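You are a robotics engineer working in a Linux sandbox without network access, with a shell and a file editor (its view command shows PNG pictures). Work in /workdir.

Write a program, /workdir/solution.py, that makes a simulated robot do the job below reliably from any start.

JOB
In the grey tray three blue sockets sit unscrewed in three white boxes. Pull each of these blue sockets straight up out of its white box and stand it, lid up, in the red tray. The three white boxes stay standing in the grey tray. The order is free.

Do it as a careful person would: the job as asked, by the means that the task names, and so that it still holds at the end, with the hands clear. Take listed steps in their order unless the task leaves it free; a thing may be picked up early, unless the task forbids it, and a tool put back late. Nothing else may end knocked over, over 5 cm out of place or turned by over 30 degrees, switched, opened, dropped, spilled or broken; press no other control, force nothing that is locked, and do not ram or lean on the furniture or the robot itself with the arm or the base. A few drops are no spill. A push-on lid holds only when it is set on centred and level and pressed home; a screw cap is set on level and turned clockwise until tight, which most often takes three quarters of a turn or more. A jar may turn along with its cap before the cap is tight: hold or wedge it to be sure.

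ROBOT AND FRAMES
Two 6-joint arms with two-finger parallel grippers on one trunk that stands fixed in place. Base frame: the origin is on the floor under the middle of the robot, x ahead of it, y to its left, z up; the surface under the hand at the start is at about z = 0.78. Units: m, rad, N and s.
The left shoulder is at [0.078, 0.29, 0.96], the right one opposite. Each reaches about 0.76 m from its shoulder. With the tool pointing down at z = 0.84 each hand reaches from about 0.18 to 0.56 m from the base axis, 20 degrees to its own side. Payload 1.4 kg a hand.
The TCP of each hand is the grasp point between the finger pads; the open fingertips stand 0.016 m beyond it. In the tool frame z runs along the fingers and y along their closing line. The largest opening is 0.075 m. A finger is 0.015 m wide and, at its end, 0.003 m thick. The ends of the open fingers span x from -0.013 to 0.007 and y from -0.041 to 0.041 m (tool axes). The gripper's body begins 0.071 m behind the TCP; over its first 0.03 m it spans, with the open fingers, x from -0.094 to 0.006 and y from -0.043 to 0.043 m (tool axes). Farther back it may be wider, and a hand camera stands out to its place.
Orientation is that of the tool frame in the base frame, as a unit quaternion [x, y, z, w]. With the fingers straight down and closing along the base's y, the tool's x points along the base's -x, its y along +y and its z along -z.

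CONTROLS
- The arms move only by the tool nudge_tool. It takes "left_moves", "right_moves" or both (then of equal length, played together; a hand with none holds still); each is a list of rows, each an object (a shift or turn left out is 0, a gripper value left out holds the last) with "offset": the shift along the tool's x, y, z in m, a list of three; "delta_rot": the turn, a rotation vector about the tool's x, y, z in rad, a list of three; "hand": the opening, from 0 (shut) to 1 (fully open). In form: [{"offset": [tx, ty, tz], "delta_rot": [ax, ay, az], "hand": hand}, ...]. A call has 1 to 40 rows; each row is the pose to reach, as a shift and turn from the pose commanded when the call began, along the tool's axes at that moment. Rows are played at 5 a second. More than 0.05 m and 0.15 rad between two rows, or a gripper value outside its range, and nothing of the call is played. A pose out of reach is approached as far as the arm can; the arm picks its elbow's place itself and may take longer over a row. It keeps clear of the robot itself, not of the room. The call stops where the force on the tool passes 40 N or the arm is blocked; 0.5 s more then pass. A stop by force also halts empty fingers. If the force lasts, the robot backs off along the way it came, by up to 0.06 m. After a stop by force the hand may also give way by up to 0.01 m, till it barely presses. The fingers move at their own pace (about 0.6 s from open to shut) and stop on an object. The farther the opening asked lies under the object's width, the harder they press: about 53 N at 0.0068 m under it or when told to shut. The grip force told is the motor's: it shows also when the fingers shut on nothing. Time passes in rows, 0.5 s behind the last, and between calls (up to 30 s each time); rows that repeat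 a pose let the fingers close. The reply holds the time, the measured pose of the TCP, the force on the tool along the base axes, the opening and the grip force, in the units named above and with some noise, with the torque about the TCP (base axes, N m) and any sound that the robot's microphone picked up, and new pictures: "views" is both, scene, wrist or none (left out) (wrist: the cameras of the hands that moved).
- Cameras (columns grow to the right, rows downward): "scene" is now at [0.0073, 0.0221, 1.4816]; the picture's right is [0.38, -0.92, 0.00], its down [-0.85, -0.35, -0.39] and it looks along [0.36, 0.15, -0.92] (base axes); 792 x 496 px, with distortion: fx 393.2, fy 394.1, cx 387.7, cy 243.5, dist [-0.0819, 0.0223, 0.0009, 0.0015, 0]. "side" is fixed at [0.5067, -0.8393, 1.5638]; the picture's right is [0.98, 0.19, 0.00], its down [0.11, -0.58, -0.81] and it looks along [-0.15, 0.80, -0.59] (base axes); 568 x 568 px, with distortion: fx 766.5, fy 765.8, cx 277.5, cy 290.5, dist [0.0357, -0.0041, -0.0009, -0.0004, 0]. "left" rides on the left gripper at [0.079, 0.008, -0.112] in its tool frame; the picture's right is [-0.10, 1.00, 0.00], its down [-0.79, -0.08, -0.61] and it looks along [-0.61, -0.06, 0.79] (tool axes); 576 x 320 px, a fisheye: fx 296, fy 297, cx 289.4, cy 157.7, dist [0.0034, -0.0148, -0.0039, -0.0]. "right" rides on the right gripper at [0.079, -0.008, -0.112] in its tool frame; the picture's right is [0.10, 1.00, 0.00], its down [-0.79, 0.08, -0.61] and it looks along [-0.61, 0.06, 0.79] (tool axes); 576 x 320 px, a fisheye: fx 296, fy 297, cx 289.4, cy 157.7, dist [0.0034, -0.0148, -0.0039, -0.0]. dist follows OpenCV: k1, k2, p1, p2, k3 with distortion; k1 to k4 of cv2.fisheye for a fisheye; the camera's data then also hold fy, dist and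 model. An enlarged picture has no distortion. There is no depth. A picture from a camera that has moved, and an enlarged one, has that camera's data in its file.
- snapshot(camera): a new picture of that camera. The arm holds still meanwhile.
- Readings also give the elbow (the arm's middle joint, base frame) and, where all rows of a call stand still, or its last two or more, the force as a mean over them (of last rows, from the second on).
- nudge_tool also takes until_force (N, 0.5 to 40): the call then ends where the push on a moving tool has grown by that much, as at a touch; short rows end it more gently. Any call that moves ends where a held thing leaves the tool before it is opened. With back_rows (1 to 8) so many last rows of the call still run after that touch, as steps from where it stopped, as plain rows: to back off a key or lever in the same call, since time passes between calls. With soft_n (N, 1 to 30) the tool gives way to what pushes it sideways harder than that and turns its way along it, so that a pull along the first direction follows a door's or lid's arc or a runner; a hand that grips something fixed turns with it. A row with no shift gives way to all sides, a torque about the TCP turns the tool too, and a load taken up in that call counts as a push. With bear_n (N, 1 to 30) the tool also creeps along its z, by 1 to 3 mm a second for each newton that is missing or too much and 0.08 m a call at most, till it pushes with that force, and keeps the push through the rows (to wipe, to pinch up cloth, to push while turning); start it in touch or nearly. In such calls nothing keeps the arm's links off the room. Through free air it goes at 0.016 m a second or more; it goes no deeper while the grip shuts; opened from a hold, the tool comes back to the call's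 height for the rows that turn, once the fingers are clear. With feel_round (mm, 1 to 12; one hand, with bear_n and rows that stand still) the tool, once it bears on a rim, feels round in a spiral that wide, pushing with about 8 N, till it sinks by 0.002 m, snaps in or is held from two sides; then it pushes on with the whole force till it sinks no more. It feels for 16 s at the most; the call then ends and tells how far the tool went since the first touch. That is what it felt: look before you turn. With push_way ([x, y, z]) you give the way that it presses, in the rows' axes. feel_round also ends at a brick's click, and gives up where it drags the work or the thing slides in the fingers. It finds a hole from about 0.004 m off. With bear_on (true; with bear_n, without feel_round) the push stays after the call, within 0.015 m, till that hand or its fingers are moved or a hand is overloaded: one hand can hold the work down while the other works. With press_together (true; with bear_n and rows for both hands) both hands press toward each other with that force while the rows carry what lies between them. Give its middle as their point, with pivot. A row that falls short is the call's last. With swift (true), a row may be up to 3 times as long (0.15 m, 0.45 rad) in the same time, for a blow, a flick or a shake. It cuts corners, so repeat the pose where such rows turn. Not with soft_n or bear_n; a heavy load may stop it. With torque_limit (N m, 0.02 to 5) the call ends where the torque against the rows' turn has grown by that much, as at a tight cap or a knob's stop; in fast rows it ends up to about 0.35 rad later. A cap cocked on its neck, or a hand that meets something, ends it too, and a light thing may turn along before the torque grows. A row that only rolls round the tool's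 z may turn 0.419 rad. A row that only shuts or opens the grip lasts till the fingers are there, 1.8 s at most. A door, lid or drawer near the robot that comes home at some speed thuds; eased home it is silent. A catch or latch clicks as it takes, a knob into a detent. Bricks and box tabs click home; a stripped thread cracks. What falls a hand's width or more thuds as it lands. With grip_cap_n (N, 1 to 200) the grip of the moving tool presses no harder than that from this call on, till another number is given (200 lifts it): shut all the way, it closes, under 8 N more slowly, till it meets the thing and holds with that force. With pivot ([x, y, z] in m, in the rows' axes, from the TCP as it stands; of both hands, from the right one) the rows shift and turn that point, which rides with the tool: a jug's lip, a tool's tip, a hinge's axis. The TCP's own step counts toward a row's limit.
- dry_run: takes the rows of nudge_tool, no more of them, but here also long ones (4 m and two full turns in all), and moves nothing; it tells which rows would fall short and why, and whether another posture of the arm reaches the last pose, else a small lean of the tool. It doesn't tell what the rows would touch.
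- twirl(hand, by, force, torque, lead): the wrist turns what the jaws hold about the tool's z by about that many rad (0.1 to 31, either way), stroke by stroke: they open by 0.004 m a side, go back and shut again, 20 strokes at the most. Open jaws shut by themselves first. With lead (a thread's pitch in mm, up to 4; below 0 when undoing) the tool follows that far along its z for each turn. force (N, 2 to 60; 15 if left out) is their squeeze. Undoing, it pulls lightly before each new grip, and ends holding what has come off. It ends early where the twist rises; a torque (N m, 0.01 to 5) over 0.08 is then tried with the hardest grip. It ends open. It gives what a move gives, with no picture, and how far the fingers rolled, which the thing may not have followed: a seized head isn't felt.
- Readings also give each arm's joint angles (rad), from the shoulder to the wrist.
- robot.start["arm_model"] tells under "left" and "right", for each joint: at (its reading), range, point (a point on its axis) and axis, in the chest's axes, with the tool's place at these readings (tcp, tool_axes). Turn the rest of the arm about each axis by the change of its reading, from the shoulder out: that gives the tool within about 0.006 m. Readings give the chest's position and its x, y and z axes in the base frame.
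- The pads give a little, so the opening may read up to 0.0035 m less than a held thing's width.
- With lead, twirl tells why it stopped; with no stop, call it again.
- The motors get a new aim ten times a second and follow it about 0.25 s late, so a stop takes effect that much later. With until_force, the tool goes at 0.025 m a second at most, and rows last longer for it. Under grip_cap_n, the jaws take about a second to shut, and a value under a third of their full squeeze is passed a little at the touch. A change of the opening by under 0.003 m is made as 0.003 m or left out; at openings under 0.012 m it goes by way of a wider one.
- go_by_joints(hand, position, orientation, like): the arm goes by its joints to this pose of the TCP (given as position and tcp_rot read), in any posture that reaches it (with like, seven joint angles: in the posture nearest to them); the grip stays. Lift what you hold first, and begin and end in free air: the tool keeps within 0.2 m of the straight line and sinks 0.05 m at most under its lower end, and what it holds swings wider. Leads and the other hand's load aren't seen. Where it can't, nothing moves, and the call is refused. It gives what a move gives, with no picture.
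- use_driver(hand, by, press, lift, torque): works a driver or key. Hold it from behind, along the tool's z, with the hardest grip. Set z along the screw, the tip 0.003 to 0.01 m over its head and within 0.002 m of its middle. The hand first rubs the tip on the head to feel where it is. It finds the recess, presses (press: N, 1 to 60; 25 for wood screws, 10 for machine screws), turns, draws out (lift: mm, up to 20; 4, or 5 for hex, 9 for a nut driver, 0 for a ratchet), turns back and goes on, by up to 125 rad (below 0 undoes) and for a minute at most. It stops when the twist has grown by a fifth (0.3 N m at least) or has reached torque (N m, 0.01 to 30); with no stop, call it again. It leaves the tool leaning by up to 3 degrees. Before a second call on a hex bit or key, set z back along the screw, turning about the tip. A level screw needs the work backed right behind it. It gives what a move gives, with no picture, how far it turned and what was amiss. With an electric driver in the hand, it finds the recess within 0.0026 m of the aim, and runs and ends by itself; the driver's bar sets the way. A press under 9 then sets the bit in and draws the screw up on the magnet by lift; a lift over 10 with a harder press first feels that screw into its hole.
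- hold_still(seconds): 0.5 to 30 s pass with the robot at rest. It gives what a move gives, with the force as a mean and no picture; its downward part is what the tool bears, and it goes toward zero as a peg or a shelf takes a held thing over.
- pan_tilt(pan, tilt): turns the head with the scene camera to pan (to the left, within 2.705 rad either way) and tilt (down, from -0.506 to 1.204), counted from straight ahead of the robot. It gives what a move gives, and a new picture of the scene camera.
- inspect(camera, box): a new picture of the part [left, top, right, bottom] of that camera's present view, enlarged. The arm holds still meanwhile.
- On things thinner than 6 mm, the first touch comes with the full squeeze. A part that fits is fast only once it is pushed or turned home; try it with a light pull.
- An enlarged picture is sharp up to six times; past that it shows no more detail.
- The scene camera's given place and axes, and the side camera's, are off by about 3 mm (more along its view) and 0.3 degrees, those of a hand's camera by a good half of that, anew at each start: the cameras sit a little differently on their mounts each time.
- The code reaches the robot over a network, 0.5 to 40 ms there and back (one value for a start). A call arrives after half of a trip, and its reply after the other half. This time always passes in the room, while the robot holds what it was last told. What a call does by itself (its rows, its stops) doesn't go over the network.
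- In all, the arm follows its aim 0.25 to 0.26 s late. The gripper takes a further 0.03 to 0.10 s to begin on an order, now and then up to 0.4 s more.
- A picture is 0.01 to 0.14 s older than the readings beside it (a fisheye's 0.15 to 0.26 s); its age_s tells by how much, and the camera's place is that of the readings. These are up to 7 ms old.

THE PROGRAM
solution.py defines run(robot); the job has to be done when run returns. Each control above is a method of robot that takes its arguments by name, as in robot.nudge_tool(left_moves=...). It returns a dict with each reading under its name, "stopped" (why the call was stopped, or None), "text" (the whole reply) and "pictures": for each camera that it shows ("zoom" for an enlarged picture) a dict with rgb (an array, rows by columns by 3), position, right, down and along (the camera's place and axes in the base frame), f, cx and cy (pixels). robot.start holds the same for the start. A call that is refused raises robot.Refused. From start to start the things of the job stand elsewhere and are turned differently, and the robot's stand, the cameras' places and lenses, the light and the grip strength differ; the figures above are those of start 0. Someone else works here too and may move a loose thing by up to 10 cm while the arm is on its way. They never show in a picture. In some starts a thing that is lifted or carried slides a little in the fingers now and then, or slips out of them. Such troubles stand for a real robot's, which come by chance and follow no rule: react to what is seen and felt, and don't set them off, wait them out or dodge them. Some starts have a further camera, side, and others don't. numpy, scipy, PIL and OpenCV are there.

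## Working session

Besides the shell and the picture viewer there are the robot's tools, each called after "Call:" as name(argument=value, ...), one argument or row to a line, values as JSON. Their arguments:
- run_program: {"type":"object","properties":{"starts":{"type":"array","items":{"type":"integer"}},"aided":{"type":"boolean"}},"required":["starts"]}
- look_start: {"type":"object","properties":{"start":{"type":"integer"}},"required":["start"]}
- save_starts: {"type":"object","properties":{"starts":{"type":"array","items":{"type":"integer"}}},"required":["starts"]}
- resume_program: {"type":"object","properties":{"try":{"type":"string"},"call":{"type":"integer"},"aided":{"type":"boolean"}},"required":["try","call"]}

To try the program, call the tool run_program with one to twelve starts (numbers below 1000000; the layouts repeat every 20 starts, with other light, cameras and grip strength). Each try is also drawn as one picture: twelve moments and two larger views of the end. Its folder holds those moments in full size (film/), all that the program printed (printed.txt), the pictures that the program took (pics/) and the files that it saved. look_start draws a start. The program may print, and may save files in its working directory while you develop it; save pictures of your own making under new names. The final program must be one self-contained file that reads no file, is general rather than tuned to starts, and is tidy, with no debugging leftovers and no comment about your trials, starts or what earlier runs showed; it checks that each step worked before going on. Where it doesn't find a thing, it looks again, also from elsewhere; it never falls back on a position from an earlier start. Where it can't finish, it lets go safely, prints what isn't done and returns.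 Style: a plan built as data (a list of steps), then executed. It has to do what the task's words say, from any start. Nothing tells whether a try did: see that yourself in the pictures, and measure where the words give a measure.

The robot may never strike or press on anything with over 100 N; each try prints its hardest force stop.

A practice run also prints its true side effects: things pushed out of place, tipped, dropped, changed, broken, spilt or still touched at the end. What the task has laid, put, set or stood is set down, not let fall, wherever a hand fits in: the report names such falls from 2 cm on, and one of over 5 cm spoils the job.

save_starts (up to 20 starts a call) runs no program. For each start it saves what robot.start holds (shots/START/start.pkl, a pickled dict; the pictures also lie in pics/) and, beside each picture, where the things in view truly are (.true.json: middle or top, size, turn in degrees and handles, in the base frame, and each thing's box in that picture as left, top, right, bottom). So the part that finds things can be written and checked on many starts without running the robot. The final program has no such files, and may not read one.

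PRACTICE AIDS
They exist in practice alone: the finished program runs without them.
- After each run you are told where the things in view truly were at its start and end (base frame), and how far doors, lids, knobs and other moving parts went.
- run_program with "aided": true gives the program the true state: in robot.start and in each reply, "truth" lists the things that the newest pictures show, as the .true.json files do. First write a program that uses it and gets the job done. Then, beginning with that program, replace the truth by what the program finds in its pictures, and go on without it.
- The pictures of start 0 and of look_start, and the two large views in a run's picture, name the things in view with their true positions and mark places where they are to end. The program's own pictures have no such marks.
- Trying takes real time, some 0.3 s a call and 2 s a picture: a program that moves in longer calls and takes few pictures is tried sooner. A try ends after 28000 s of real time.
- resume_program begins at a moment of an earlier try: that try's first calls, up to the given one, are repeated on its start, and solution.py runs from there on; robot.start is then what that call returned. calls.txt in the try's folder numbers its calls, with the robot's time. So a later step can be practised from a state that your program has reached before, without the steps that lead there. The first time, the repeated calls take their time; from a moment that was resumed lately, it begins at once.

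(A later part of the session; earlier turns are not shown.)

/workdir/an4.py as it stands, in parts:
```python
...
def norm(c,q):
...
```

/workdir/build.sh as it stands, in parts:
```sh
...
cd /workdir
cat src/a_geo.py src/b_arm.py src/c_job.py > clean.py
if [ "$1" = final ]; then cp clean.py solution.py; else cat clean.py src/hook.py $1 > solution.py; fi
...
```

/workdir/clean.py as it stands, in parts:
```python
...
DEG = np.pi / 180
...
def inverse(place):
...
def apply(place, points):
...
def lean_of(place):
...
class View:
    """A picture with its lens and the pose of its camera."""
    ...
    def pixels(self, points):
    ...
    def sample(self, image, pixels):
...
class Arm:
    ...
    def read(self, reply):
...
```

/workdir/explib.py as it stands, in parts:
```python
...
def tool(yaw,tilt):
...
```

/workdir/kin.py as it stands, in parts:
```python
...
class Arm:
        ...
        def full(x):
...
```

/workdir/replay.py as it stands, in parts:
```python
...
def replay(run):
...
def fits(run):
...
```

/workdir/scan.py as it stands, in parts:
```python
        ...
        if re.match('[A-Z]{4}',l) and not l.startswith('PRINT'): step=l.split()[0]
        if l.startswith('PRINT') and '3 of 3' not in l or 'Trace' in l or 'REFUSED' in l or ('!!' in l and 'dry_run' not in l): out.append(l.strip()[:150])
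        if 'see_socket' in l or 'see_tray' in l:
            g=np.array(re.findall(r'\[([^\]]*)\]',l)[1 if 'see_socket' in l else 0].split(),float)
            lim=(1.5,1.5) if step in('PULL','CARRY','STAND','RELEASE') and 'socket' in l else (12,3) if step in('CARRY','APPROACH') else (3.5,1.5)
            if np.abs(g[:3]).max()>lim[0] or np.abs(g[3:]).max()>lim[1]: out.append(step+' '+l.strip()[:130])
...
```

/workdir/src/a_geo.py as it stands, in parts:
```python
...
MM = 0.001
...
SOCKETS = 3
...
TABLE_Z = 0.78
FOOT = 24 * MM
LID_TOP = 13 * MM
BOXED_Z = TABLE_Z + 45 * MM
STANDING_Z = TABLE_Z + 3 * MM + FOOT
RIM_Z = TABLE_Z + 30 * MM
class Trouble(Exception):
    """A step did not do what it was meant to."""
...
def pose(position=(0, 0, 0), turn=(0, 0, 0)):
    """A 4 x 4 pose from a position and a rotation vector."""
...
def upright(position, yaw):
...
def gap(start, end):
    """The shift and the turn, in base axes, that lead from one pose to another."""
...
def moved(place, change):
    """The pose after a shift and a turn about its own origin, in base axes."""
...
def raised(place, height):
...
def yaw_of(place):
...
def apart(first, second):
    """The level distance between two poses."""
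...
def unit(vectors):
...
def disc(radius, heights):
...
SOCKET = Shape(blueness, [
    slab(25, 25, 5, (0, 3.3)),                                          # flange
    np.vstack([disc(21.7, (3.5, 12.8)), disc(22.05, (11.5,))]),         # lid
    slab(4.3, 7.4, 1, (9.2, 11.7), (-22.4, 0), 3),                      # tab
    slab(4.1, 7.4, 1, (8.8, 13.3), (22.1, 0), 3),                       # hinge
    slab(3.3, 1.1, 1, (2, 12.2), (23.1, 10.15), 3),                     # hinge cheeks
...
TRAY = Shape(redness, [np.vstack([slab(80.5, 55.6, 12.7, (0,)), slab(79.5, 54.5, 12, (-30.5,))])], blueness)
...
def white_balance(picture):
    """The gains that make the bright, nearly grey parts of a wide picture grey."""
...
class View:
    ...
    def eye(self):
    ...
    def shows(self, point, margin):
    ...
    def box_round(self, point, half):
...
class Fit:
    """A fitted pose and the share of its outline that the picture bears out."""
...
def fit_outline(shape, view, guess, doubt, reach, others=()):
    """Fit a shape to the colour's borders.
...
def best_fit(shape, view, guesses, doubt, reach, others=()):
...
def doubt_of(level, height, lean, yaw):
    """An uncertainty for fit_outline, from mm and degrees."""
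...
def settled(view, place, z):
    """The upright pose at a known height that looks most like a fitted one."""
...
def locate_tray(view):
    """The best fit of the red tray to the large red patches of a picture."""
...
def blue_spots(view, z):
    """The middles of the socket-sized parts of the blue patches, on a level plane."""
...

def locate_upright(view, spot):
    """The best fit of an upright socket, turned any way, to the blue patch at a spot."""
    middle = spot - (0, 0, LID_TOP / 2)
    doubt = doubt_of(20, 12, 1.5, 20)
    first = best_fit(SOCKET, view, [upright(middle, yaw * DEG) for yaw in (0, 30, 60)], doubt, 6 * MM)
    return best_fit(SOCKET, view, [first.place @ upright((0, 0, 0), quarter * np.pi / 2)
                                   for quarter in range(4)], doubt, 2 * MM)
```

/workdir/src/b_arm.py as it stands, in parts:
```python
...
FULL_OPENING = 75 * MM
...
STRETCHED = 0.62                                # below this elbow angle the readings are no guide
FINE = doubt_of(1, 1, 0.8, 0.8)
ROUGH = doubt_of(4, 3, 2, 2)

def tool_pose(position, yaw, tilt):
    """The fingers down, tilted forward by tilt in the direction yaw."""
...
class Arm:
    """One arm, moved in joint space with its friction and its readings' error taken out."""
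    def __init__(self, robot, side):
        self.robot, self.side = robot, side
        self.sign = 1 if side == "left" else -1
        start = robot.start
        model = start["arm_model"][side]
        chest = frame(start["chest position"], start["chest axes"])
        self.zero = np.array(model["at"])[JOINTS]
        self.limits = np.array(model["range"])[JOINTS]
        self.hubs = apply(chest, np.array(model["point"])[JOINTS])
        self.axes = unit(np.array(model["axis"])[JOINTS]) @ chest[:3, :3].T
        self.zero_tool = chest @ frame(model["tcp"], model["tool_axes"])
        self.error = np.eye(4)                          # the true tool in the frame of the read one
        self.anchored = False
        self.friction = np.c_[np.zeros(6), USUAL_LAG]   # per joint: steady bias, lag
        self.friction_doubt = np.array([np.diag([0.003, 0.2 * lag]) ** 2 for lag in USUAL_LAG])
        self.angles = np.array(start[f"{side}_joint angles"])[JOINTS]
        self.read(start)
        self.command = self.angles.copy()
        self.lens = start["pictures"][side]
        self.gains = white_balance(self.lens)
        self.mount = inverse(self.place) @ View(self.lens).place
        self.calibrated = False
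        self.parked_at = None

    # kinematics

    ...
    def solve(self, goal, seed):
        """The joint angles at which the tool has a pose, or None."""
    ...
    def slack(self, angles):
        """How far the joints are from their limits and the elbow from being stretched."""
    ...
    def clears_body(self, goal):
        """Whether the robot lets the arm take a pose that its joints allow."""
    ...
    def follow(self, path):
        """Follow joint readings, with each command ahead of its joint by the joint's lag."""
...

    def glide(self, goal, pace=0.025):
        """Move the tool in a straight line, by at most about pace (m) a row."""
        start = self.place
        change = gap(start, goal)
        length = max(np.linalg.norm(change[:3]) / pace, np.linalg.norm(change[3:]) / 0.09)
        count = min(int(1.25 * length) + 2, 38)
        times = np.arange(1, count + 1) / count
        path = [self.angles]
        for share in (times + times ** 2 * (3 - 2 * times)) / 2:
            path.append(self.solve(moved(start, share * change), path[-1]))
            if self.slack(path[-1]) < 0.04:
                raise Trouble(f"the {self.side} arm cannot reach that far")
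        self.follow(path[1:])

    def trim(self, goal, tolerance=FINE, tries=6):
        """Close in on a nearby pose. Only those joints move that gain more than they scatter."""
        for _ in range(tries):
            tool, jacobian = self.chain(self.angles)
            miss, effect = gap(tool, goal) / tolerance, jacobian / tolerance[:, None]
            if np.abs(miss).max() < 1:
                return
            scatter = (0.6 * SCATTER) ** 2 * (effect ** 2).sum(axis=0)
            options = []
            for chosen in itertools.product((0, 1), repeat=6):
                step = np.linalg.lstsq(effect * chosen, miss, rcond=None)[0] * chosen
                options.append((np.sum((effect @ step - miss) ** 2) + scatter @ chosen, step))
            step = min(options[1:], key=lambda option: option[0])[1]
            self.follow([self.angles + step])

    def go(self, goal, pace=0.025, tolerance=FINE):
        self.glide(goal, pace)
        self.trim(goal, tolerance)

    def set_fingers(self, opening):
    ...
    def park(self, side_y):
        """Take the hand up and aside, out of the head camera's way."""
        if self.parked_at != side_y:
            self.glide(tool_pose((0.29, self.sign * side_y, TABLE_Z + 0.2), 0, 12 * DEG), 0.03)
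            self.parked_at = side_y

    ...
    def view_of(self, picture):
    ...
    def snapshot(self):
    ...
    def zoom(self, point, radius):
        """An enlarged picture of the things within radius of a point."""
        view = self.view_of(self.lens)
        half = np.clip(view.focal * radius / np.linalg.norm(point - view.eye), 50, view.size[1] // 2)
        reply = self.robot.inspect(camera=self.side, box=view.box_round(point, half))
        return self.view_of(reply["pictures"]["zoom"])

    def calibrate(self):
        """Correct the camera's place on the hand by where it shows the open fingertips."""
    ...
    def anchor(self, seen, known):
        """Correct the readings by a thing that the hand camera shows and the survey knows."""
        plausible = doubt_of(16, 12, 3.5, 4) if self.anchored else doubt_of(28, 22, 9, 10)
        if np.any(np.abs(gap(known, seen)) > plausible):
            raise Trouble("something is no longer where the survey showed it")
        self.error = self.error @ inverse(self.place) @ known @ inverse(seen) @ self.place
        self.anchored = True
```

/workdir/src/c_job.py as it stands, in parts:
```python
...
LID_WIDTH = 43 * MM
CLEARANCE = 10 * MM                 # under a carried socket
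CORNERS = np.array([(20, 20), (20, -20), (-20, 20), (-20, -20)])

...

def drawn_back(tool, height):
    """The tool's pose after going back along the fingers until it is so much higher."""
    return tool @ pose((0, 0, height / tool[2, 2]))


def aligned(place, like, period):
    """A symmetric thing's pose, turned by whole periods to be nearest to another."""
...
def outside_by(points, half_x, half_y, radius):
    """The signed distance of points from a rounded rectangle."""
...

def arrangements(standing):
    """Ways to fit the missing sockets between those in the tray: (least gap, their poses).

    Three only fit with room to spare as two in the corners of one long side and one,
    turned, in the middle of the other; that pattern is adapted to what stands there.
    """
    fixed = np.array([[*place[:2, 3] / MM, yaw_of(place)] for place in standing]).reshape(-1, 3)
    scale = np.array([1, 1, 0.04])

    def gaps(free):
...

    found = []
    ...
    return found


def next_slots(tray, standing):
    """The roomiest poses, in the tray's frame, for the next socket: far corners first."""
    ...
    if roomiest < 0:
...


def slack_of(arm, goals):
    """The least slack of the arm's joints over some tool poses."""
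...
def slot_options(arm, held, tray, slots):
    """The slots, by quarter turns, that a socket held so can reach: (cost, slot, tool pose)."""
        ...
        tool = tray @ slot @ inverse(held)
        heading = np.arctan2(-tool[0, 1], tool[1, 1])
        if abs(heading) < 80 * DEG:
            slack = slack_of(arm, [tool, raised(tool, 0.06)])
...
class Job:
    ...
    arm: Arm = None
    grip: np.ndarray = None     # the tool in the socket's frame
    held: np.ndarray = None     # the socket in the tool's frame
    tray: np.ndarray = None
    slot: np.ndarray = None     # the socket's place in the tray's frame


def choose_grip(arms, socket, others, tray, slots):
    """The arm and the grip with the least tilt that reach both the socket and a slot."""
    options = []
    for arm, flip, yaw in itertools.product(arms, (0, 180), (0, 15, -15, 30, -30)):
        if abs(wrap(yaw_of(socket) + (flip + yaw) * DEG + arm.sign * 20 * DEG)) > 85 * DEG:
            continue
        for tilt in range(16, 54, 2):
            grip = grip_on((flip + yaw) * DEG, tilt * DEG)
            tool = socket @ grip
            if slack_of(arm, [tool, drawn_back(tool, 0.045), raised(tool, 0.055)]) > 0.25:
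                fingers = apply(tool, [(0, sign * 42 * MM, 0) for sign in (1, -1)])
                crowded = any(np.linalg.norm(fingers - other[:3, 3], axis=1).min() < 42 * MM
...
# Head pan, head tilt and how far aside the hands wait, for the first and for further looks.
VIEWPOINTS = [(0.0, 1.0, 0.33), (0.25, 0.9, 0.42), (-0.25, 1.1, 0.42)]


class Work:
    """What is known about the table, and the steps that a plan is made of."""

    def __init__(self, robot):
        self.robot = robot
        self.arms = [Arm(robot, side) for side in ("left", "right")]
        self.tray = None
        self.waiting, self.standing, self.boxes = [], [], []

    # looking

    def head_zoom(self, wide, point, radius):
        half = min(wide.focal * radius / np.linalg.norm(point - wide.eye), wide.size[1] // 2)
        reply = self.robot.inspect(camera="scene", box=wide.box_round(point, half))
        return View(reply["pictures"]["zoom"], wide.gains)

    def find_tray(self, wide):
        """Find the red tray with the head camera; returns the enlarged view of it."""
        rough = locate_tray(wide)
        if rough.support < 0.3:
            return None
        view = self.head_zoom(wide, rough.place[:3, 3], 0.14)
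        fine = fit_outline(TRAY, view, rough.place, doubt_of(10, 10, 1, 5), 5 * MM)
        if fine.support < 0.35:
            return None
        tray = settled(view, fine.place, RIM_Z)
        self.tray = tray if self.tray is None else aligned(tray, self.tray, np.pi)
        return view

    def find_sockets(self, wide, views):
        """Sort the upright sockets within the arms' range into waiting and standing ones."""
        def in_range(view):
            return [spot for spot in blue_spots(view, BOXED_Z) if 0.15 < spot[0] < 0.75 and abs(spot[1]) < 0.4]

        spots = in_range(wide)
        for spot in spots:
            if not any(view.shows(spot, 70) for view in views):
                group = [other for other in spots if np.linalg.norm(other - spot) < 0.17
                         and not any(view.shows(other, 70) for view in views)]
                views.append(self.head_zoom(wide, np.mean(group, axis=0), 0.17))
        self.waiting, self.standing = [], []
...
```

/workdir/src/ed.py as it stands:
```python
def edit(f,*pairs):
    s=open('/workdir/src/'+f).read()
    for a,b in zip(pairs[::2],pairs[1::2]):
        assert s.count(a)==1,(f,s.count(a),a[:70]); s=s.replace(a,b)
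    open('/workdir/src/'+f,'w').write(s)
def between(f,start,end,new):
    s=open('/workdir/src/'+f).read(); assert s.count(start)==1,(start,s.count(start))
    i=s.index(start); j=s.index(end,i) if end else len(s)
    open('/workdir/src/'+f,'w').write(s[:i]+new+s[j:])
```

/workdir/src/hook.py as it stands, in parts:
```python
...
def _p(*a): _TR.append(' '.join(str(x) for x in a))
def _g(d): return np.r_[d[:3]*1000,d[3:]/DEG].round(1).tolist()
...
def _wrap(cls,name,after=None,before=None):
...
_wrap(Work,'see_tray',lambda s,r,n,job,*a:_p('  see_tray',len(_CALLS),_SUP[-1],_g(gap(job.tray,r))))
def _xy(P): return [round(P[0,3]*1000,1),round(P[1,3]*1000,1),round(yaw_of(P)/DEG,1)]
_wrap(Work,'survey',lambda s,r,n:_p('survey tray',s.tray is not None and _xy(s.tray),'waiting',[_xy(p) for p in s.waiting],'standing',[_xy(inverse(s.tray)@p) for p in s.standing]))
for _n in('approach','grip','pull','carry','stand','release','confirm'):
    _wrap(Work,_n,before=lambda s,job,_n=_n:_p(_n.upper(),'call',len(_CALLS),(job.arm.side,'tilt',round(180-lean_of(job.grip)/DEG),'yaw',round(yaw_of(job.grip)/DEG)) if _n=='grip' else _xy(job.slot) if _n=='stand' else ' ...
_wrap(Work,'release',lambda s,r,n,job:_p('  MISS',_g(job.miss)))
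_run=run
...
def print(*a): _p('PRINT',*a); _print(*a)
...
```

View /workdir/d/m1.png

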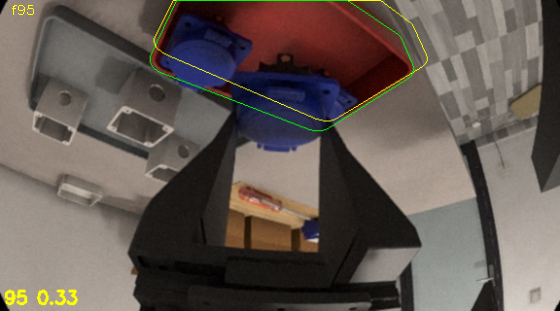

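```bash
cd /workdir && cat > t5.py <<'E'
import sys,pickle,glob,re
from clean import *
import replay
ZB=[];ZS=[];L=[];ims=[]
for run in sorted(glob.glob('runs/011*'))+sorted(glob.glob('runs/010*')):
    run=run[5:]; F=replay.fits(run); st,C=pickle.load(open(f'runs/{run}/log.pkl','rb'))
    S=[f for f in F if f['shape']=='S' and C[f['call']-1][1].get('camera')=='scene']
    zb=[];zs=[]
    for i in range(0,len(S),7):
        f=max(S[i+3:i+7],key=lambda f:f['support'])
        if f['support']<0.55: continue
        (zb if f['place'][0,3]>0.425 and f['place'][2,3]>0.815 else zs).append(round(f['place'][2,3]*1000)); L.append(lean_of(f['place'])/DEG)
    out=[]
    lines=open(f'runs/{run}/trace.txt').read().split('\n'); step=''
    for l in lines:
        if re.match('[A-Z]{4}',l): step=l.split()[0]
        if 'see_socket' in l and step in('PULL','GRIP'):
            n=int(l.split()[1]); f=max([f for f in F if f['call']==n],key=lambda f:f['support']); v=View(f['pic'],1,f['cam'])
            w=np.arctan2(*(apply(inverse(f['place']),v.eye)[1::-1]))
            pts=apply(f['place'],[(0.015*np.cos(w+a),0.015*np.sin(w+a),-0.019) for a in np.linspace(-.9,.9,9)])
            g=v.rgb.mean(2); out.append(step[0]+'%.2f'%(np.median(v.sample(g,v.pixels(pts)))/np.percentile(g,90)))
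    print(run,'boxed',min(zb),max(zb),'standing',zs and (min(zs),max(zs)),' '.join(out))
print(np.percentile(L,[50,90,100]))
E
python t5.py 2>&1 | grep -v -E "Starting|stand in|replay"
```

```text
011_start62 boxed 823 825 standing (806, 818) G0.93 P0.38 G0.84 P0.29 G0.93 P0.38
011_start63 boxed 824 827 standing (808, 812) G0.97 P0.34 G0.93 P0.29 G0.77 G0.77 P0.26
011_start66 boxed 825 828 standing (808, 815) G0.95 P0.46 G0.79 P0.27 G0.85 P0.45
011_start67 boxed 827 829 standing (808, 819) G1.00 P0.28 G0.57 P0.16 G0.84 P0.24
011_start69 boxed 822 825 standing (802, 812) G0.77 G0.74 P0.25 G0.78 P0.22 G0.69 P0.23
011_start70 boxed 823 825 standing (807, 812) G1.00 P0.36 G0.76 P0.23 G0.90 P0.34
011_start74 boxed 820 824 standing (801, 812) G0.81 P0.22 G0.52 P0.15 G0.78 P0.20
011_start77 boxed 822 825 standing (807, 819) G0.96 P0.37 G0.84 P0.29 G0.77 P0.26
010_start45 boxed 825 828 standing (807, 816) G0.95 P0.32 G0.87 G0.86 P0.29 G0.70 P0.15
010_start48 boxed 818 828 standing (804, 810) G0.64 P0.27 G0.64 G0.60 P0.17 G0.76 G0.75 P0.21
010_start54 boxed 821 824 standing (808, 813) G0.94 P0.28 G0.83 P0.30
010_start57 boxed 819 822 standing (811, 811) G1.02 G1.00 P0.34 G0.98 G0.96 G0.96
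[0.99108163 2.38192416 3.7231022 ]
```

```bash
cd /workdir/src && python - <<'E'
from ed import *
between('b_arm.py','    def glide(self','    def trim(','''    def line(self, goal, pace):
        """The joint angles along a straight line, about pace (m) apart; None if out of reach."""
        start = self.place
        change = gap(start, goal)
        length = max(np.linalg.norm(change[:3]) / pace, np.linalg.norm(change[3:]) / 0.09)
        times = np.linspace(0, 1, min(int(1.25 * length) + 3, 39))[1:]
        path = [self.angles]
        for share in (times + times ** 2 * (3 - 2 * times)) / 2:
            path.append(self.solve(moved(start, share * change), path[-1]))
            if self.slack(path[-1]) < min(0.04, self.slack(self.angles) - 0.05):
                return None
        return path[1:]

    def glide(self, goal, pace=0.025):
        path = self.line(goal, pace)
        if path is None:
            raise Trouble(f"the {self.side} arm cannot reach that far")
        self.follow(path)

''')
edit('b_arm.py',
'''    def trim(self, goal, tolerance=FINE, tries=6):''','''    def trim(self, goal, tolerance, tries=7):''',
'''    def go(self, goal, pace=0.025, tolerance=FINE):''','''    def go(self, goal, pace, tolerance=ROUGH):''',
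'''FINE = doubt_of(1, 1, 0.8, 0.8)
''','',
'''            self.glide(tool_pose((0.29, self.sign * side_y, TABLE_Z + 0.2), 0, 12 * DEG), 0.03)
''','''            goal = tool_pose((0.29, self.sign * side_y, TABLE_Z + 0.2), 0, 12 * DEG)
            self.follow(self.line(goal, 0.03) or np.linspace(self.angles, self.solve(goal, self.zero), 38))
''',
'''        self.calibrated = False
''','''        self.view = None                                # the latest enlarged picture
        self.calibrated = False
''',
'''        return self.view_of(reply["pictures"]["zoom"])
''','''        self.view = self.view_of(reply["pictures"]["zoom"])
        return self.view
''',
'doubt_of(16, 12, 3.5, 4) if','doubt_of(21, 14, 5, 5) if')
between('a_geo.py','def locate_upright',None,'''def locate_socket(view, spot):
    """The best fit of a socket, turned any way and upright or leaning, to the blue at a spot."""
    middle = spot - (0, 0, LID_TOP / 2)
    for lean in (1.5, 20):
        doubt = doubt_of(20, 12, lean, 20)
        first = best_fit(SOCKET, view, [upright(middle, yaw * DEG) for yaw in (0, 30, 60)], doubt, 6 * MM)
        yield best_fit(SOCKET, view, [first.place @ upright((0, 0, 0), quarter * np.pi / 2)
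                                      for quarter in range(4)], doubt, 2 * MM)


def shade_under(view, socket):
    """The brightness below a socket's flange: its dark foot, or the white box round that."""
    x, y, _ = apply(inverse(socket), view.eye)
    angles = np.arctan2(y, x) + np.linspace(-0.9, 0.9, 9)
    points = np.c_[15 * np.cos(angles), 15 * np.sin(angles), np.full(9, -19)] * MM
    return np.median(view.sample(view.rgb.mean(axis=2), view.pixels(apply(socket, points))))


def clutter_at(view, spot):
    """How much the colours vary within a socket's size of a spot on the table."""
    points = np.vstack([spot + disc(radius, (0,)) for radius in (15, 30, 45, 60)])
    return sum(view.sample(view.rgb[..., channel], view.pixels(points)).std() for channel in range(3))
''')
between('a_geo.py','def locate_socket','def shade_under','''def locate_socket(view, spot, lean):
    """The best fit of a socket, turned any way and leaning by about lean degrees, at a spot."""
    middle = spot - (0, 0, LID_TOP / 2)
    doubt = doubt_of(20, 12, lean, 20)
    first = best_fit(SOCKET, view, [upright(middle, yaw * DEG) for yaw in (0, 30, 60)], doubt, 6 * MM)
    return best_fit(SOCKET, view, [first.place @ upright((0, 0, 0), quarter * np.pi / 2)
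                                   for quarter in range(4)], doubt, 2 * MM)


''')
between('c_job.py','def next_slots','def slack_of','''def room_between(tray, standing):
    """The gap that is left all round when the missing sockets are added."""
    return max((room for room, _ in arrangements(tray, standing)), default=-1)


def next_slots(tray, standing):
    """The roomiest poses, in the tray's frame, for the next socket: far corners first."""
    found = arrangements(tray, standing)
    enough = max([room - 0.4 * MM for room, _ in found] + [0])
    slots = [slot for room, places in found if room > enough for slot in places]
    slots = [slot for slot in slots if abs(slot[0, 3]) > 30 * MM] or slots
    farthest = max(((tray @ slot)[0, 3] for slot in slots), default=0)
    return [slot for slot in slots if (tray @ slot)[0, 3] > farthest - 2 * MM]


''')
edit('c_job.py','def arrangements(standing):','def arrangements(tray, standing):',
'''    fixed = np.array([[*place[:2, 3] / MM, yaw_of(place)] for place in standing]).reshape(-1, 3)
''','''    fixed = np.reshape([[*place[:2, 3] / MM, yaw_of(place)]
                        for place in (inverse(tray) @ socket for socket in standing)], (-1, 3))
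''',
'''CLEARANCE = 10 * MM                 # under a carried socket
''','''CARRY_Z = BOXED_Z + FOOT + 10 * MM  # a carried socket's foot passes over the empty boxes
''',
'''    grip: np.ndarray = None     # the tool in the socket's frame
    held: np.ndarray = None     # the socket in the tool's frame
    tray: np.ndarray = None
    slot: np.ndarray = None     # the socket's place in the tray's frame
''','''    grip: np.ndarray = None     # the tool in the socket's frame
    held: np.ndarray = None     # the socket in the tool's frame
    tray: np.ndarray = None     # the red tray, as the hand camera has it
    slot: np.ndarray = None     # the socket's place in the tray's frame
    setbacks: int = 0

    @property
    def carried(self):
        """The socket's pose while it is held."""
        return self.arm.place @ self.held

    def tool_for(self, socket):
        return socket @ inverse(self.held)

    def over_slot(self, height):
        return self.tool_for(self.tray @ raised(self.slot, height))
''')
between('c_job.py','class Work:',None,'''class Work:
    """What is known about the table, and the steps that a plan is made of."""

    def __init__(self, robot):
        self.robot = robot
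        self.arms = [Arm(robot, side) for side in ("left", "right")]
        self.tray = None
        self.waiting, self.standing = [], []
        self.in_hand = None         # the job whose socket is off the ground
        self.overview = None        # the head's latest picture with both hands out of the way
        self.tried = []             # where the sockets stood that a hand went for

    # looking with the head

    def head_zoom(self, wide, point, radius):
        half = min(wide.focal * radius / np.linalg.norm(point - wide.eye), wide.size[1] // 2)
        reply = self.robot.inspect(camera="scene", box=wide.box_round(point, half))
        return View(reply["pictures"]["zoom"], wide.gains)

    def find_tray(self, wide):
        """Find the red tray; returns the enlarged view of it."""
        rough = locate_tray(wide)
        if rough.support < 0.3:
            return None
        view = self.head_zoom(wide, rough.place[:3, 3], 0.14)
        fine = fit_outline(TRAY, view, rough.place, doubt_of(10, 10, 1, 5), 5 * MM)
        if fine.support < 0.35:
            return None
        tray = settled(view, fine.place, RIM_Z)
        self.tray = tray if self.tray is None else aligned(tray, self.tray, np.pi)
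        return view

    def in_tray(self, place):
        return outside_by((inverse(self.tray) @ place)[:2, 3], 0.07, 0.045, 0) < 0

    def socket_at(self, view, spot):
        """The socket at a blue spot: in a box, on its foot or leaning on something."""
        fit, leaning = (locate_socket(view, spot, lean) for lean in (1.5, 20))
        if lean_of(leaning.place) > ASKEW and leaning.support > max(1.15 * fit.support, 0.6):
            return leaning
        place = settled(view, fit.place, STANDING_Z)
        if not self.in_tray(place) and fit.place[2, 3] > (STANDING_Z + BOXED_Z) / 2 - 2 * MM:
            place = settled(view, fit.place, BOXED_Z)
        return Fit(place, fit.support)

    def find_sockets(self, wide, views):
        """The sockets that are in the arms' range and in no hand."""
        def in_range(view):
            return [spot for spot in blue_spots(view, BOXED_Z) if 0.15 < spot[0] < 0.75 and abs(spot[1]) < 0.42]

        def unseen(spots):
            return [spot for spot in spots if not any(view.shows(spot, 70) for view in views)]

        spots = in_range(wide)
        for spot in spots:
            if unseen([spot]):
                group = [other for other in unseen(spots) if np.linalg.norm(other - spot) < 0.17]
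                views.append(self.head_zoom(wide, np.mean(group, axis=0), 0.17))
        fits = [self.socket_at(view, spot) for view in views for spot in in_range(view) if view.shows(spot, 60)]
        found = []
        for fit in sorted(fits, key=lambda fit: -fit.support):
            lifted = self.in_hand and apart(fit.place, self.in_hand.carried) < 0.07
            if fit.support > 0.55 and not lifted and all(apart(fit.place, other) > 0.03 for other in found):
                found.append(fit.place)
        return found[:SOCKETS - bool(self.in_hand)]

    def sort_sockets(self, sockets):
        """A socket is done if it stands in the red tray and leaves room for the rest."""
        standing = [place for place in sockets if self.in_tray(place) and lean_of(place) < ASKEW]
        while 0 < len(standing) < SOCKETS and room_between(self.tray, standing) < 0.6 * MM:
            standing = max(map(list, itertools.combinations(standing, len(standing) - 1)),
                           key=lambda rest: room_between(self.tray, rest))
        self.standing = standing
        self.waiting = [place for place in sockets if not any(place is other for other in standing)]

    def survey(self):
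        """Look over the table, from elsewhere too if the tray or a socket is missing."""
        best = None
        for pan, tilt, side_y in VIEWPOINTS:
            for arm in self.arms:
                if not (self.in_hand and self.in_hand.arm is arm):
                    arm.park(side_y)
                    if not arm.calibrated and arm.opening > FULL_OPENING - MM:
                        arm.calibrate()
            picture = self.robot.pan_tilt(pan=pan, tilt=tilt)["pictures"]["scene"]
            wide = View(picture, white_balance(picture))
            self.overview = self.overview if self.in_hand else wide
            view = self.find_tray(wide)
            if view:
                sockets = self.find_sockets(wide, [view])
                if best is None or len(sockets) > len(best[1]):
                    best = self.tray, sockets
                if len(sockets) + bool(self.in_hand) == SOCKETS:
                    break
        if best is None:
            raise Trouble("the red tray is not to be seen")
        self.tray = best[0]
        self.sort_sockets(best[1])

    # looking with a hand

    def see_socket(self, arm, guess, doubt, reach, others=()):
        """Fit a socket in an enlarged picture of the hand camera.

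        It is taken to be as guessed unless another pose fits clearly better.
        """
        view = arm.zoom(guess[:3, 3], 45 * MM + reach)
        guesses = [guess, guess @ upright((0, 0, 0), np.pi)]
        fit = best_fit(SOCKET, view, guesses, doubt, reach, others)
        close = best_fit(SOCKET, view, guesses, doubt_of(0.2, 0.2, 0.1, 0.1), 0, others)
        if close.support > 0.93 * fit.support:
            fit = close
        if fit.support < 0.3:
            raise Trouble("the hand camera does not show the socket where it should be")
        return aligned(fit.place, guess, np.pi)

    def neighbours(self, job):
        """The sockets in the red tray, where the hand camera has the tray."""
        shift = np.eye(4) if job.tray is None else job.tray @ inverse(self.tray)
        return [shift @ place for place in self.standing]

    def see_held(self, job):
        """Check that the socket is still in the fingers, and how it sits there."""
        if not job.arm.holding:
            raise Trouble("the socket has left the fingers")
        seen = self.see_socket(job.arm, job.carried, doubt_of(5, 5, 10, 10), 5 * MM, self.neighbours(job))
        job.held = inverse(job.arm.place) @ seen

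    def see_tray(self, job, doubt, reach):
        steps = (0, -reach, reach) if reach > 5 * MM else (0,)
        guesses = [job.tray @ pose((x, y, 0)) for x in steps for y in steps]
        fit = best_fit(TRAY, job.arm.snapshot(), guesses, doubt, reach)
        if fit.support < 0.18:
            raise Trouble("the hand camera does not show the red tray where it should be")
        return fit.place

    # steps

    def approach(self, job):
        """Choose hand and grip, go over the socket and find it with the hand camera."""
        if not self.waiting:
            raise Trouble("a socket is not to be seen")
        job.socket = min(self.waiting, key=lambda place: apart(place, job.socket))
        self.tried.append(job.socket)
        self.waiting = [place for place in self.waiting if place is not job.socket]
        setting = self.waiting + self.standing, self.tray, next_slots(self.tray, self.standing)
        arm, job.grip = choose_grip(self.arms, job.socket, *setting)
        job.arm = arm
        arm.glide(drawn_back(job.socket @ job.grip, 0.045))
        view = arm.snapshot()
        guesses = [job.socket] + [pose(spot - (0, 0, LID_TOP / 2) - job.socket[:3, 3]) @ job.socket
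                                  for spot in blue_spots(view, job.socket[2, 3] + LID_TOP / 2)]
        guesses = [guess for guess in guesses if apart(guess, job.socket) < 0.035]
        rough = best_fit(SOCKET, view, guesses, doubt_of(20, 20, 5, 10), 8 * MM)
        seen = self.see_socket(arm, rough.place, doubt_of(10, 10, 5, 10), 4 * MM)
        job.socket = aligned(job.socket, seen, np.pi)
        if lean_of(job.socket) > ASKEW:
            job.socket[:3, :3] = seen[:3, :3]
        arm.anchor(seen, job.socket)
        _, job.grip = choose_grip([arm], job.socket, *setting)

    def reach_down(self, job):
        """Bring the open fingers down beside the lid."""
        arm = job.arm
        arm.go(drawn_back(job.socket @ job.grip, 0.03), 0.015)
        if any(apart(place, job.socket) < 0.085 for place in self.waiting + self.standing):
            arm.set_fingers(LID_WIDTH + 15 * MM)
        arm.glide(raised(job.socket @ job.grip, 2 * MM), 0.008)

    def grip(self, job):
        """Centre the fingers on the lid by the hand camera and shut them."""
        arm = job.arm
        for _ in range(3):
            job.socket = self.see_socket(arm, job.socket, doubt_of(5, 5, 3, 5), 5 * MM, self.neighbours(job))
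            goal = job.socket @ job.grip
            miss = np.abs(gap(arm.place, goal)[:3]).max()
            arm.trim(goal, doubt_of(1.3, 1, 1, 1.5))
            if miss < 4 * MM:
                break
        else:
            raise Trouble("the fingers do not come to the lid")
        job.held = inverse(arm.place) @ job.socket
        arm.set_fingers(0)
        if abs(arm.opening - LID_WIDTH) > 2 * MM:
            raise Trouble("the fingers did not close on the lid")

    def pull(self, job):
        """Pull the socket straight up and check that its box has stayed behind."""
        arm, start = job.arm, job.arm.place
        shade = shade_under(arm.view, job.socket)
        self.in_hand = job
        arm.go(raised(start, CARRY_Z - job.socket[2, 3]), 0.005)
        self.see_held(job)
        boxed = lean_of(job.socket) < ASKEW and job.socket[2, 3] > BOXED_Z - 8 * MM
        if boxed and shade_under(arm.view, job.carried) > 0.85 * shade:
            arm.go(start, 0.005)
            self.in_hand = None
            raise Trouble("the box came up with the socket")

    def travel(self, job, goal):
        """Carry the socket level to a pose, and higher if a waiting socket is near the way."""
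        start = job.carried
        way = [moved(start, share * gap(start, goal)) for share in np.linspace(0, 1, 12)]
        height = max([CARRY_Z] + [place[2, 3] + CARRY_Z - BOXED_Z + LID_TOP for place in self.waiting
                                  if any(apart(place, point) < 0.058 for point in way)])
        if start[2, 3] < height - 5 * MM:
            job.arm.go(raised(job.arm.place, height - start[2, 3]), 0.008)
        job.arm.go(job.tool_for(raised(goal, height - goal[2, 3])), 0.02)

    def carry(self, job):
        """Carry the socket over the red tray and find the tray with the hand camera."""
        arm = job.arm
        job.tray = self.tray
        options = slot_options(arm, job.held, job.tray, next_slots(job.tray, self.standing))
        job.slot = next((slot for _, slot, tool in options if arm.clears_body(tool)), None)
        if job.slot is None:
            raise Trouble("this grip reaches no free place in the red tray")
        self.travel(job, upright(job.tray[:3, 3] - (0.01, 0, 0), yaw_of(job.tray @ job.slot)))
        arm.anchor(self.see_tray(job, doubt_of(10, 4, 1, 2), 10 * MM), job.tray)
        self.see_held(job)

    def lower(self, job):
        """Bring the socket over its slot and half way down; look at tray and socket again."""
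        job.arm.go(job.over_slot(job.carried[2, 3] - STANDING_Z), 0.015)
        job.arm.go(job.over_slot(LID_TOP + 5 * MM), 0.008)
        job.tray = self.see_tray(job, doubt_of(2, 1.5, 0.3, 0.7), 4 * MM)
        self.see_held(job)

    def stand(self, job):
        """Line the flange up just above its neighbours and stand the socket on the floor."""
        arm = job.arm
        arm.go(job.over_slot(7 * MM), 0.004, doubt_of(1.2, 2.5, 1, 1))
        job.tray = self.see_tray(job, doubt_of(1.5, 1, 0.2, 0.5), 3 * MM)
        arm.trim(job.over_slot(7 * MM), doubt_of(0.8, 2.5, 0.8, 0.7))
        arm.go(job.over_slot(0.3 * MM), 0.003, doubt_of(0.8, 1.5, 1, 0.8))
        if not arm.holding:
            raise Trouble("the socket has left the fingers")

    def release(self, job):
        """Open a little. If the flange has come to rest on something, stand it anew."""
        arm = job.arm
        for retries in (2, 1, 0):
            before = job.carried
            arm.set_fingers(LID_WIDTH + 11 * MM)
            self.in_hand = None
            job.socket = self.see_socket(arm, before, doubt_of(3, 3, 3, 3), 3 * MM, self.neighbours(job))
            axis = (inverse(job.tray) @ job.socket)[:2, 2]
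            if np.linalg.norm(axis) < 1.6 * DEG or not retries:
                break
            job.slot = pose((*unit(axis) * 1.2 * MM, 0)) @ job.slot
            self.grip(job)
            self.in_hand = job
            arm.glide(raised(arm.place, 5 * MM), 0.004)
            self.see_held(job)
            self.stand(job)
        self.withdraw(arm)

    def confirm(self, job):
        """Check from above that the socket stands in the red tray."""
        self.survey()
        if not any(apart(place, self.tray @ job.slot) < 0.02 for place in self.standing):
            raise Trouble("the socket does not stand in its place in the red tray")

    # getting out of trouble

    def withdraw(self, arm):
        """Let go, rise clear of the lids and open fully."""
        if arm.opening < LID_WIDTH + 9 * MM:
            arm.set_fingers(LID_WIDTH + 11 * MM)
        path = arm.line(raised(arm.place, 0.045), 0.008) or arm.line(drawn_back(arm.place, 0.045), 0.008)
        if path:
            arm.follow(path)
        arm.set_fingers(FULL_OPENING)

    def free_spot(self, job):
        """A pose for the held socket on bare table at its arm's side, well off the red tray."""
        spots = [upright((x, job.arm.sign * y, TABLE_Z + FOOT), yaw_of(inverse(job.grip)) + np.pi)
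                 for x in (0.38, 0.42, 0.46) for y in (0.26, 0.3, 0.34)]
        return min(spots, key=lambda spot: clutter_at(self.overview, spot[:3, 3] - (0, 0, FOOT))
                   + 500 * max(0.25 - apart(spot, self.tray), 0))

    def back_off(self, for_good=False):
        """Clear the head's view. A held socket is kept at first, then stood on the table."""
        job = self.in_hand
        if job and job.arm.holding:
            job.setbacks += 1
            spot = self.free_spot(job)
            self.travel(job, spot)
            if job.arm.holding and (for_good or job.setbacks > 1):
                job.arm.glide(job.tool_for(raised(spot, -3 * MM)), 0.005)
                self.in_hand = None
        if job and not job.arm.holding:
            self.in_hand = None
        for arm in self.arms:
            if arm.has_worked and not (self.in_hand and self.in_hand.arm is arm):
                self.withdraw(arm)
                arm.park(VIEWPOINTS[0][2])


def make_plan(work):
    """The steps that are left: a held socket first, then those in the way, then the nearest."""
    fetch = (work.approach, work.reach_down, work.grip, work.pull)
    place = (work.carry, work.lower, work.stand, work.release, work.confirm)

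    def turn(socket):
        return sum(apart(socket, other) < 0.01 for other in work.tried) // 2, not work.in_tray(socket), socket[0, 3]

    plan = [(step, work.in_hand) for step in place] if work.in_hand else []
    for job in map(Job, sorted(work.waiting, key=turn)):
        plan += [(step, job) for step in fetch + place]
    return plan


def run(robot):
    work = Work(robot)
    for _ in range(ATTEMPTS):
        try:
            work.back_off()
            work.survey()
            plan = make_plan(work)
            for step, job in plan:
                step(job)
            if not plan or len(work.standing) == SOCKETS:
                break
        except (Trouble, robot.Refused) as trouble:
            print(f"Looking again: {trouble}.")
    try:
        work.back_off(for_good=True)
    except (Trouble, robot.Refused) as trouble:
        print(f"The hands could not be cleared: {trouble}.")
    missing = SOCKETS - len(work.standing)
    print(f"Not done: {missing} of the {SOCKETS} sockets do not stand in the red tray." if missing
          else f"Done: the {SOCKETS} sockets stand in the red tray.")
''')
edit('c_job.py','''VIEWPOINTS = [(0.0, 1.0, 0.33), (0.25, 0.9, 0.42), (-0.25, 1.1, 0.42)]
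''','''VIEWPOINTS = [(0.0, 1.0, 0.33), (0.25, 0.9, 0.42), (-0.25, 1.1, 0.42)]
ASKEW = 7 * DEG
ATTEMPTS = 10
''',
'if arm.has_worked and not','if arm.anchored_x and not')
edit('c_job.py','if arm.anchored_x and not (self.in_hand and self.in_hand.arm is arm):','if arm.parked_at is None and not (self.in_hand and self.in_hand.arm is arm):',
'''        spots = [upright((x, job.arm.sign * y, TABLE_Z + FOOT), yaw_of(inverse(job.grip)) + np.pi)
''','''        spots = [upright((x, job.arm.sign * y, TABLE_Z + FOOT), -heading_of(job.grip))
''',
'''        heading = np.arctan2(-tool[0, 1], tool[1, 1])
''','''        heading = heading_of(tool)
''',
'''def drawn_back(tool''','''def heading_of(tool):
    """The level direction in which a tool tilts, square to its fingers' closing line."""
    return np.arctan2(-tool[0, 1], tool[1, 1])


def drawn_back(tool''')
edit('b_arm.py','''        self.parked_at = None

''','''        self.parked_at = 0                              # how far aside it waits; None while at work

''')
edit('hook.py',"for _n in('approach','grip','pull','carry','stand','release','confirm'):","_wrap(Work,'back_off',before=lambda s,*a:_p('BACKOFF',len(_CALLS),bool(s.in_hand)))\nfor _n in('approach','grip','pull','carry','lower','stand','release','confirm'):",
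"_g(job.miss)","_g(gap(job.tray@job.slot,job.socket))",
"def _xy(P): return [round(P[0,3]*1000,1),round(P[1,3]*1000,1),round(yaw_of(P)/DEG,1)]","def _xy(P): return [round(P[0,3]*1000,1),round(P[1,3]*1000,1),round(P[2,3]*1000),round(yaw_of(P)/DEG,1)]+([f'lean{lean_of(P)/DEG:.0f}'] if lean_of(P)>.01 else [])\n_su=shade_under\ndef shade_under(*a):\n    r=_su(*a); _p('  shade',round(r)); return r")
E
cd .. && sed -i "s/'3 of 3' not in l/'Done' not in l/; s/step in('PULL','CARRY','STAND','RELEASE')/step in('PULL','CARRY','LOWER','STAND','RELEASE')/; s/(12,3)/(14,4)/" scan.py && ./build.sh && cat t1.py | head -30
```

```text
1209 solution.py
import sys,pickle,time; sys.path.insert(0,'src')
from a_geo import *
for s in range(20,32):
    L={e['tag']:e for e in pickle.load(open(f'runs/007_start{s}/log.pkl','rb'))}
    T=[t for t in L['scene']['truth'] if 'centre' in t]
    tr=[t for t in T if t['name']=='red reject tray'][0]; S=np.array([t['centre'] for t in T if t['name']=='lidded socket'])
    t0=time.time(); w=View(L['scene']['pic']); f=locate_tray(w); z=View(L['tray']['pic'])
    g=fit_outline(TRAY,z,f.place,doubt_of(10,10,1,5),5*MM); P=settled(z,g.place,RIM_Z)
    print(s,'tray',round(f.support,2),round(g.support,2),((P[:2,3]-tr['centre'][:2])*1000).round(1),round(wrap(yaw_of(P)/DEG-tr['yaw'],180),1),'z',round((g.place[2,3]-RIM_Z)*1000,1),'spots',[tuple(p[:2].round(2).tolist()) for p in blue_spots(w,0.83)][3:],end=' ')
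    z=View(L['work']['pic']); print()
    for p in blue_spots(z,0.831):
        f=locate_upright(z,p); P=settled(z,f.place,BOXED_Z); d=S[np.argmin(np.linalg.norm(S[:,:2]-p[:2],axis=1))]
        print('     ',round(f.support,2),((P[:2,3]-d[:2])*1000+[1,0]).round(1),round(yaw_of(P)/DEG,1),round((f.place[2,3]-BOXED_Z)*1000,1),end=' |')
    print(round(time.time()-t0,1),'s')
```

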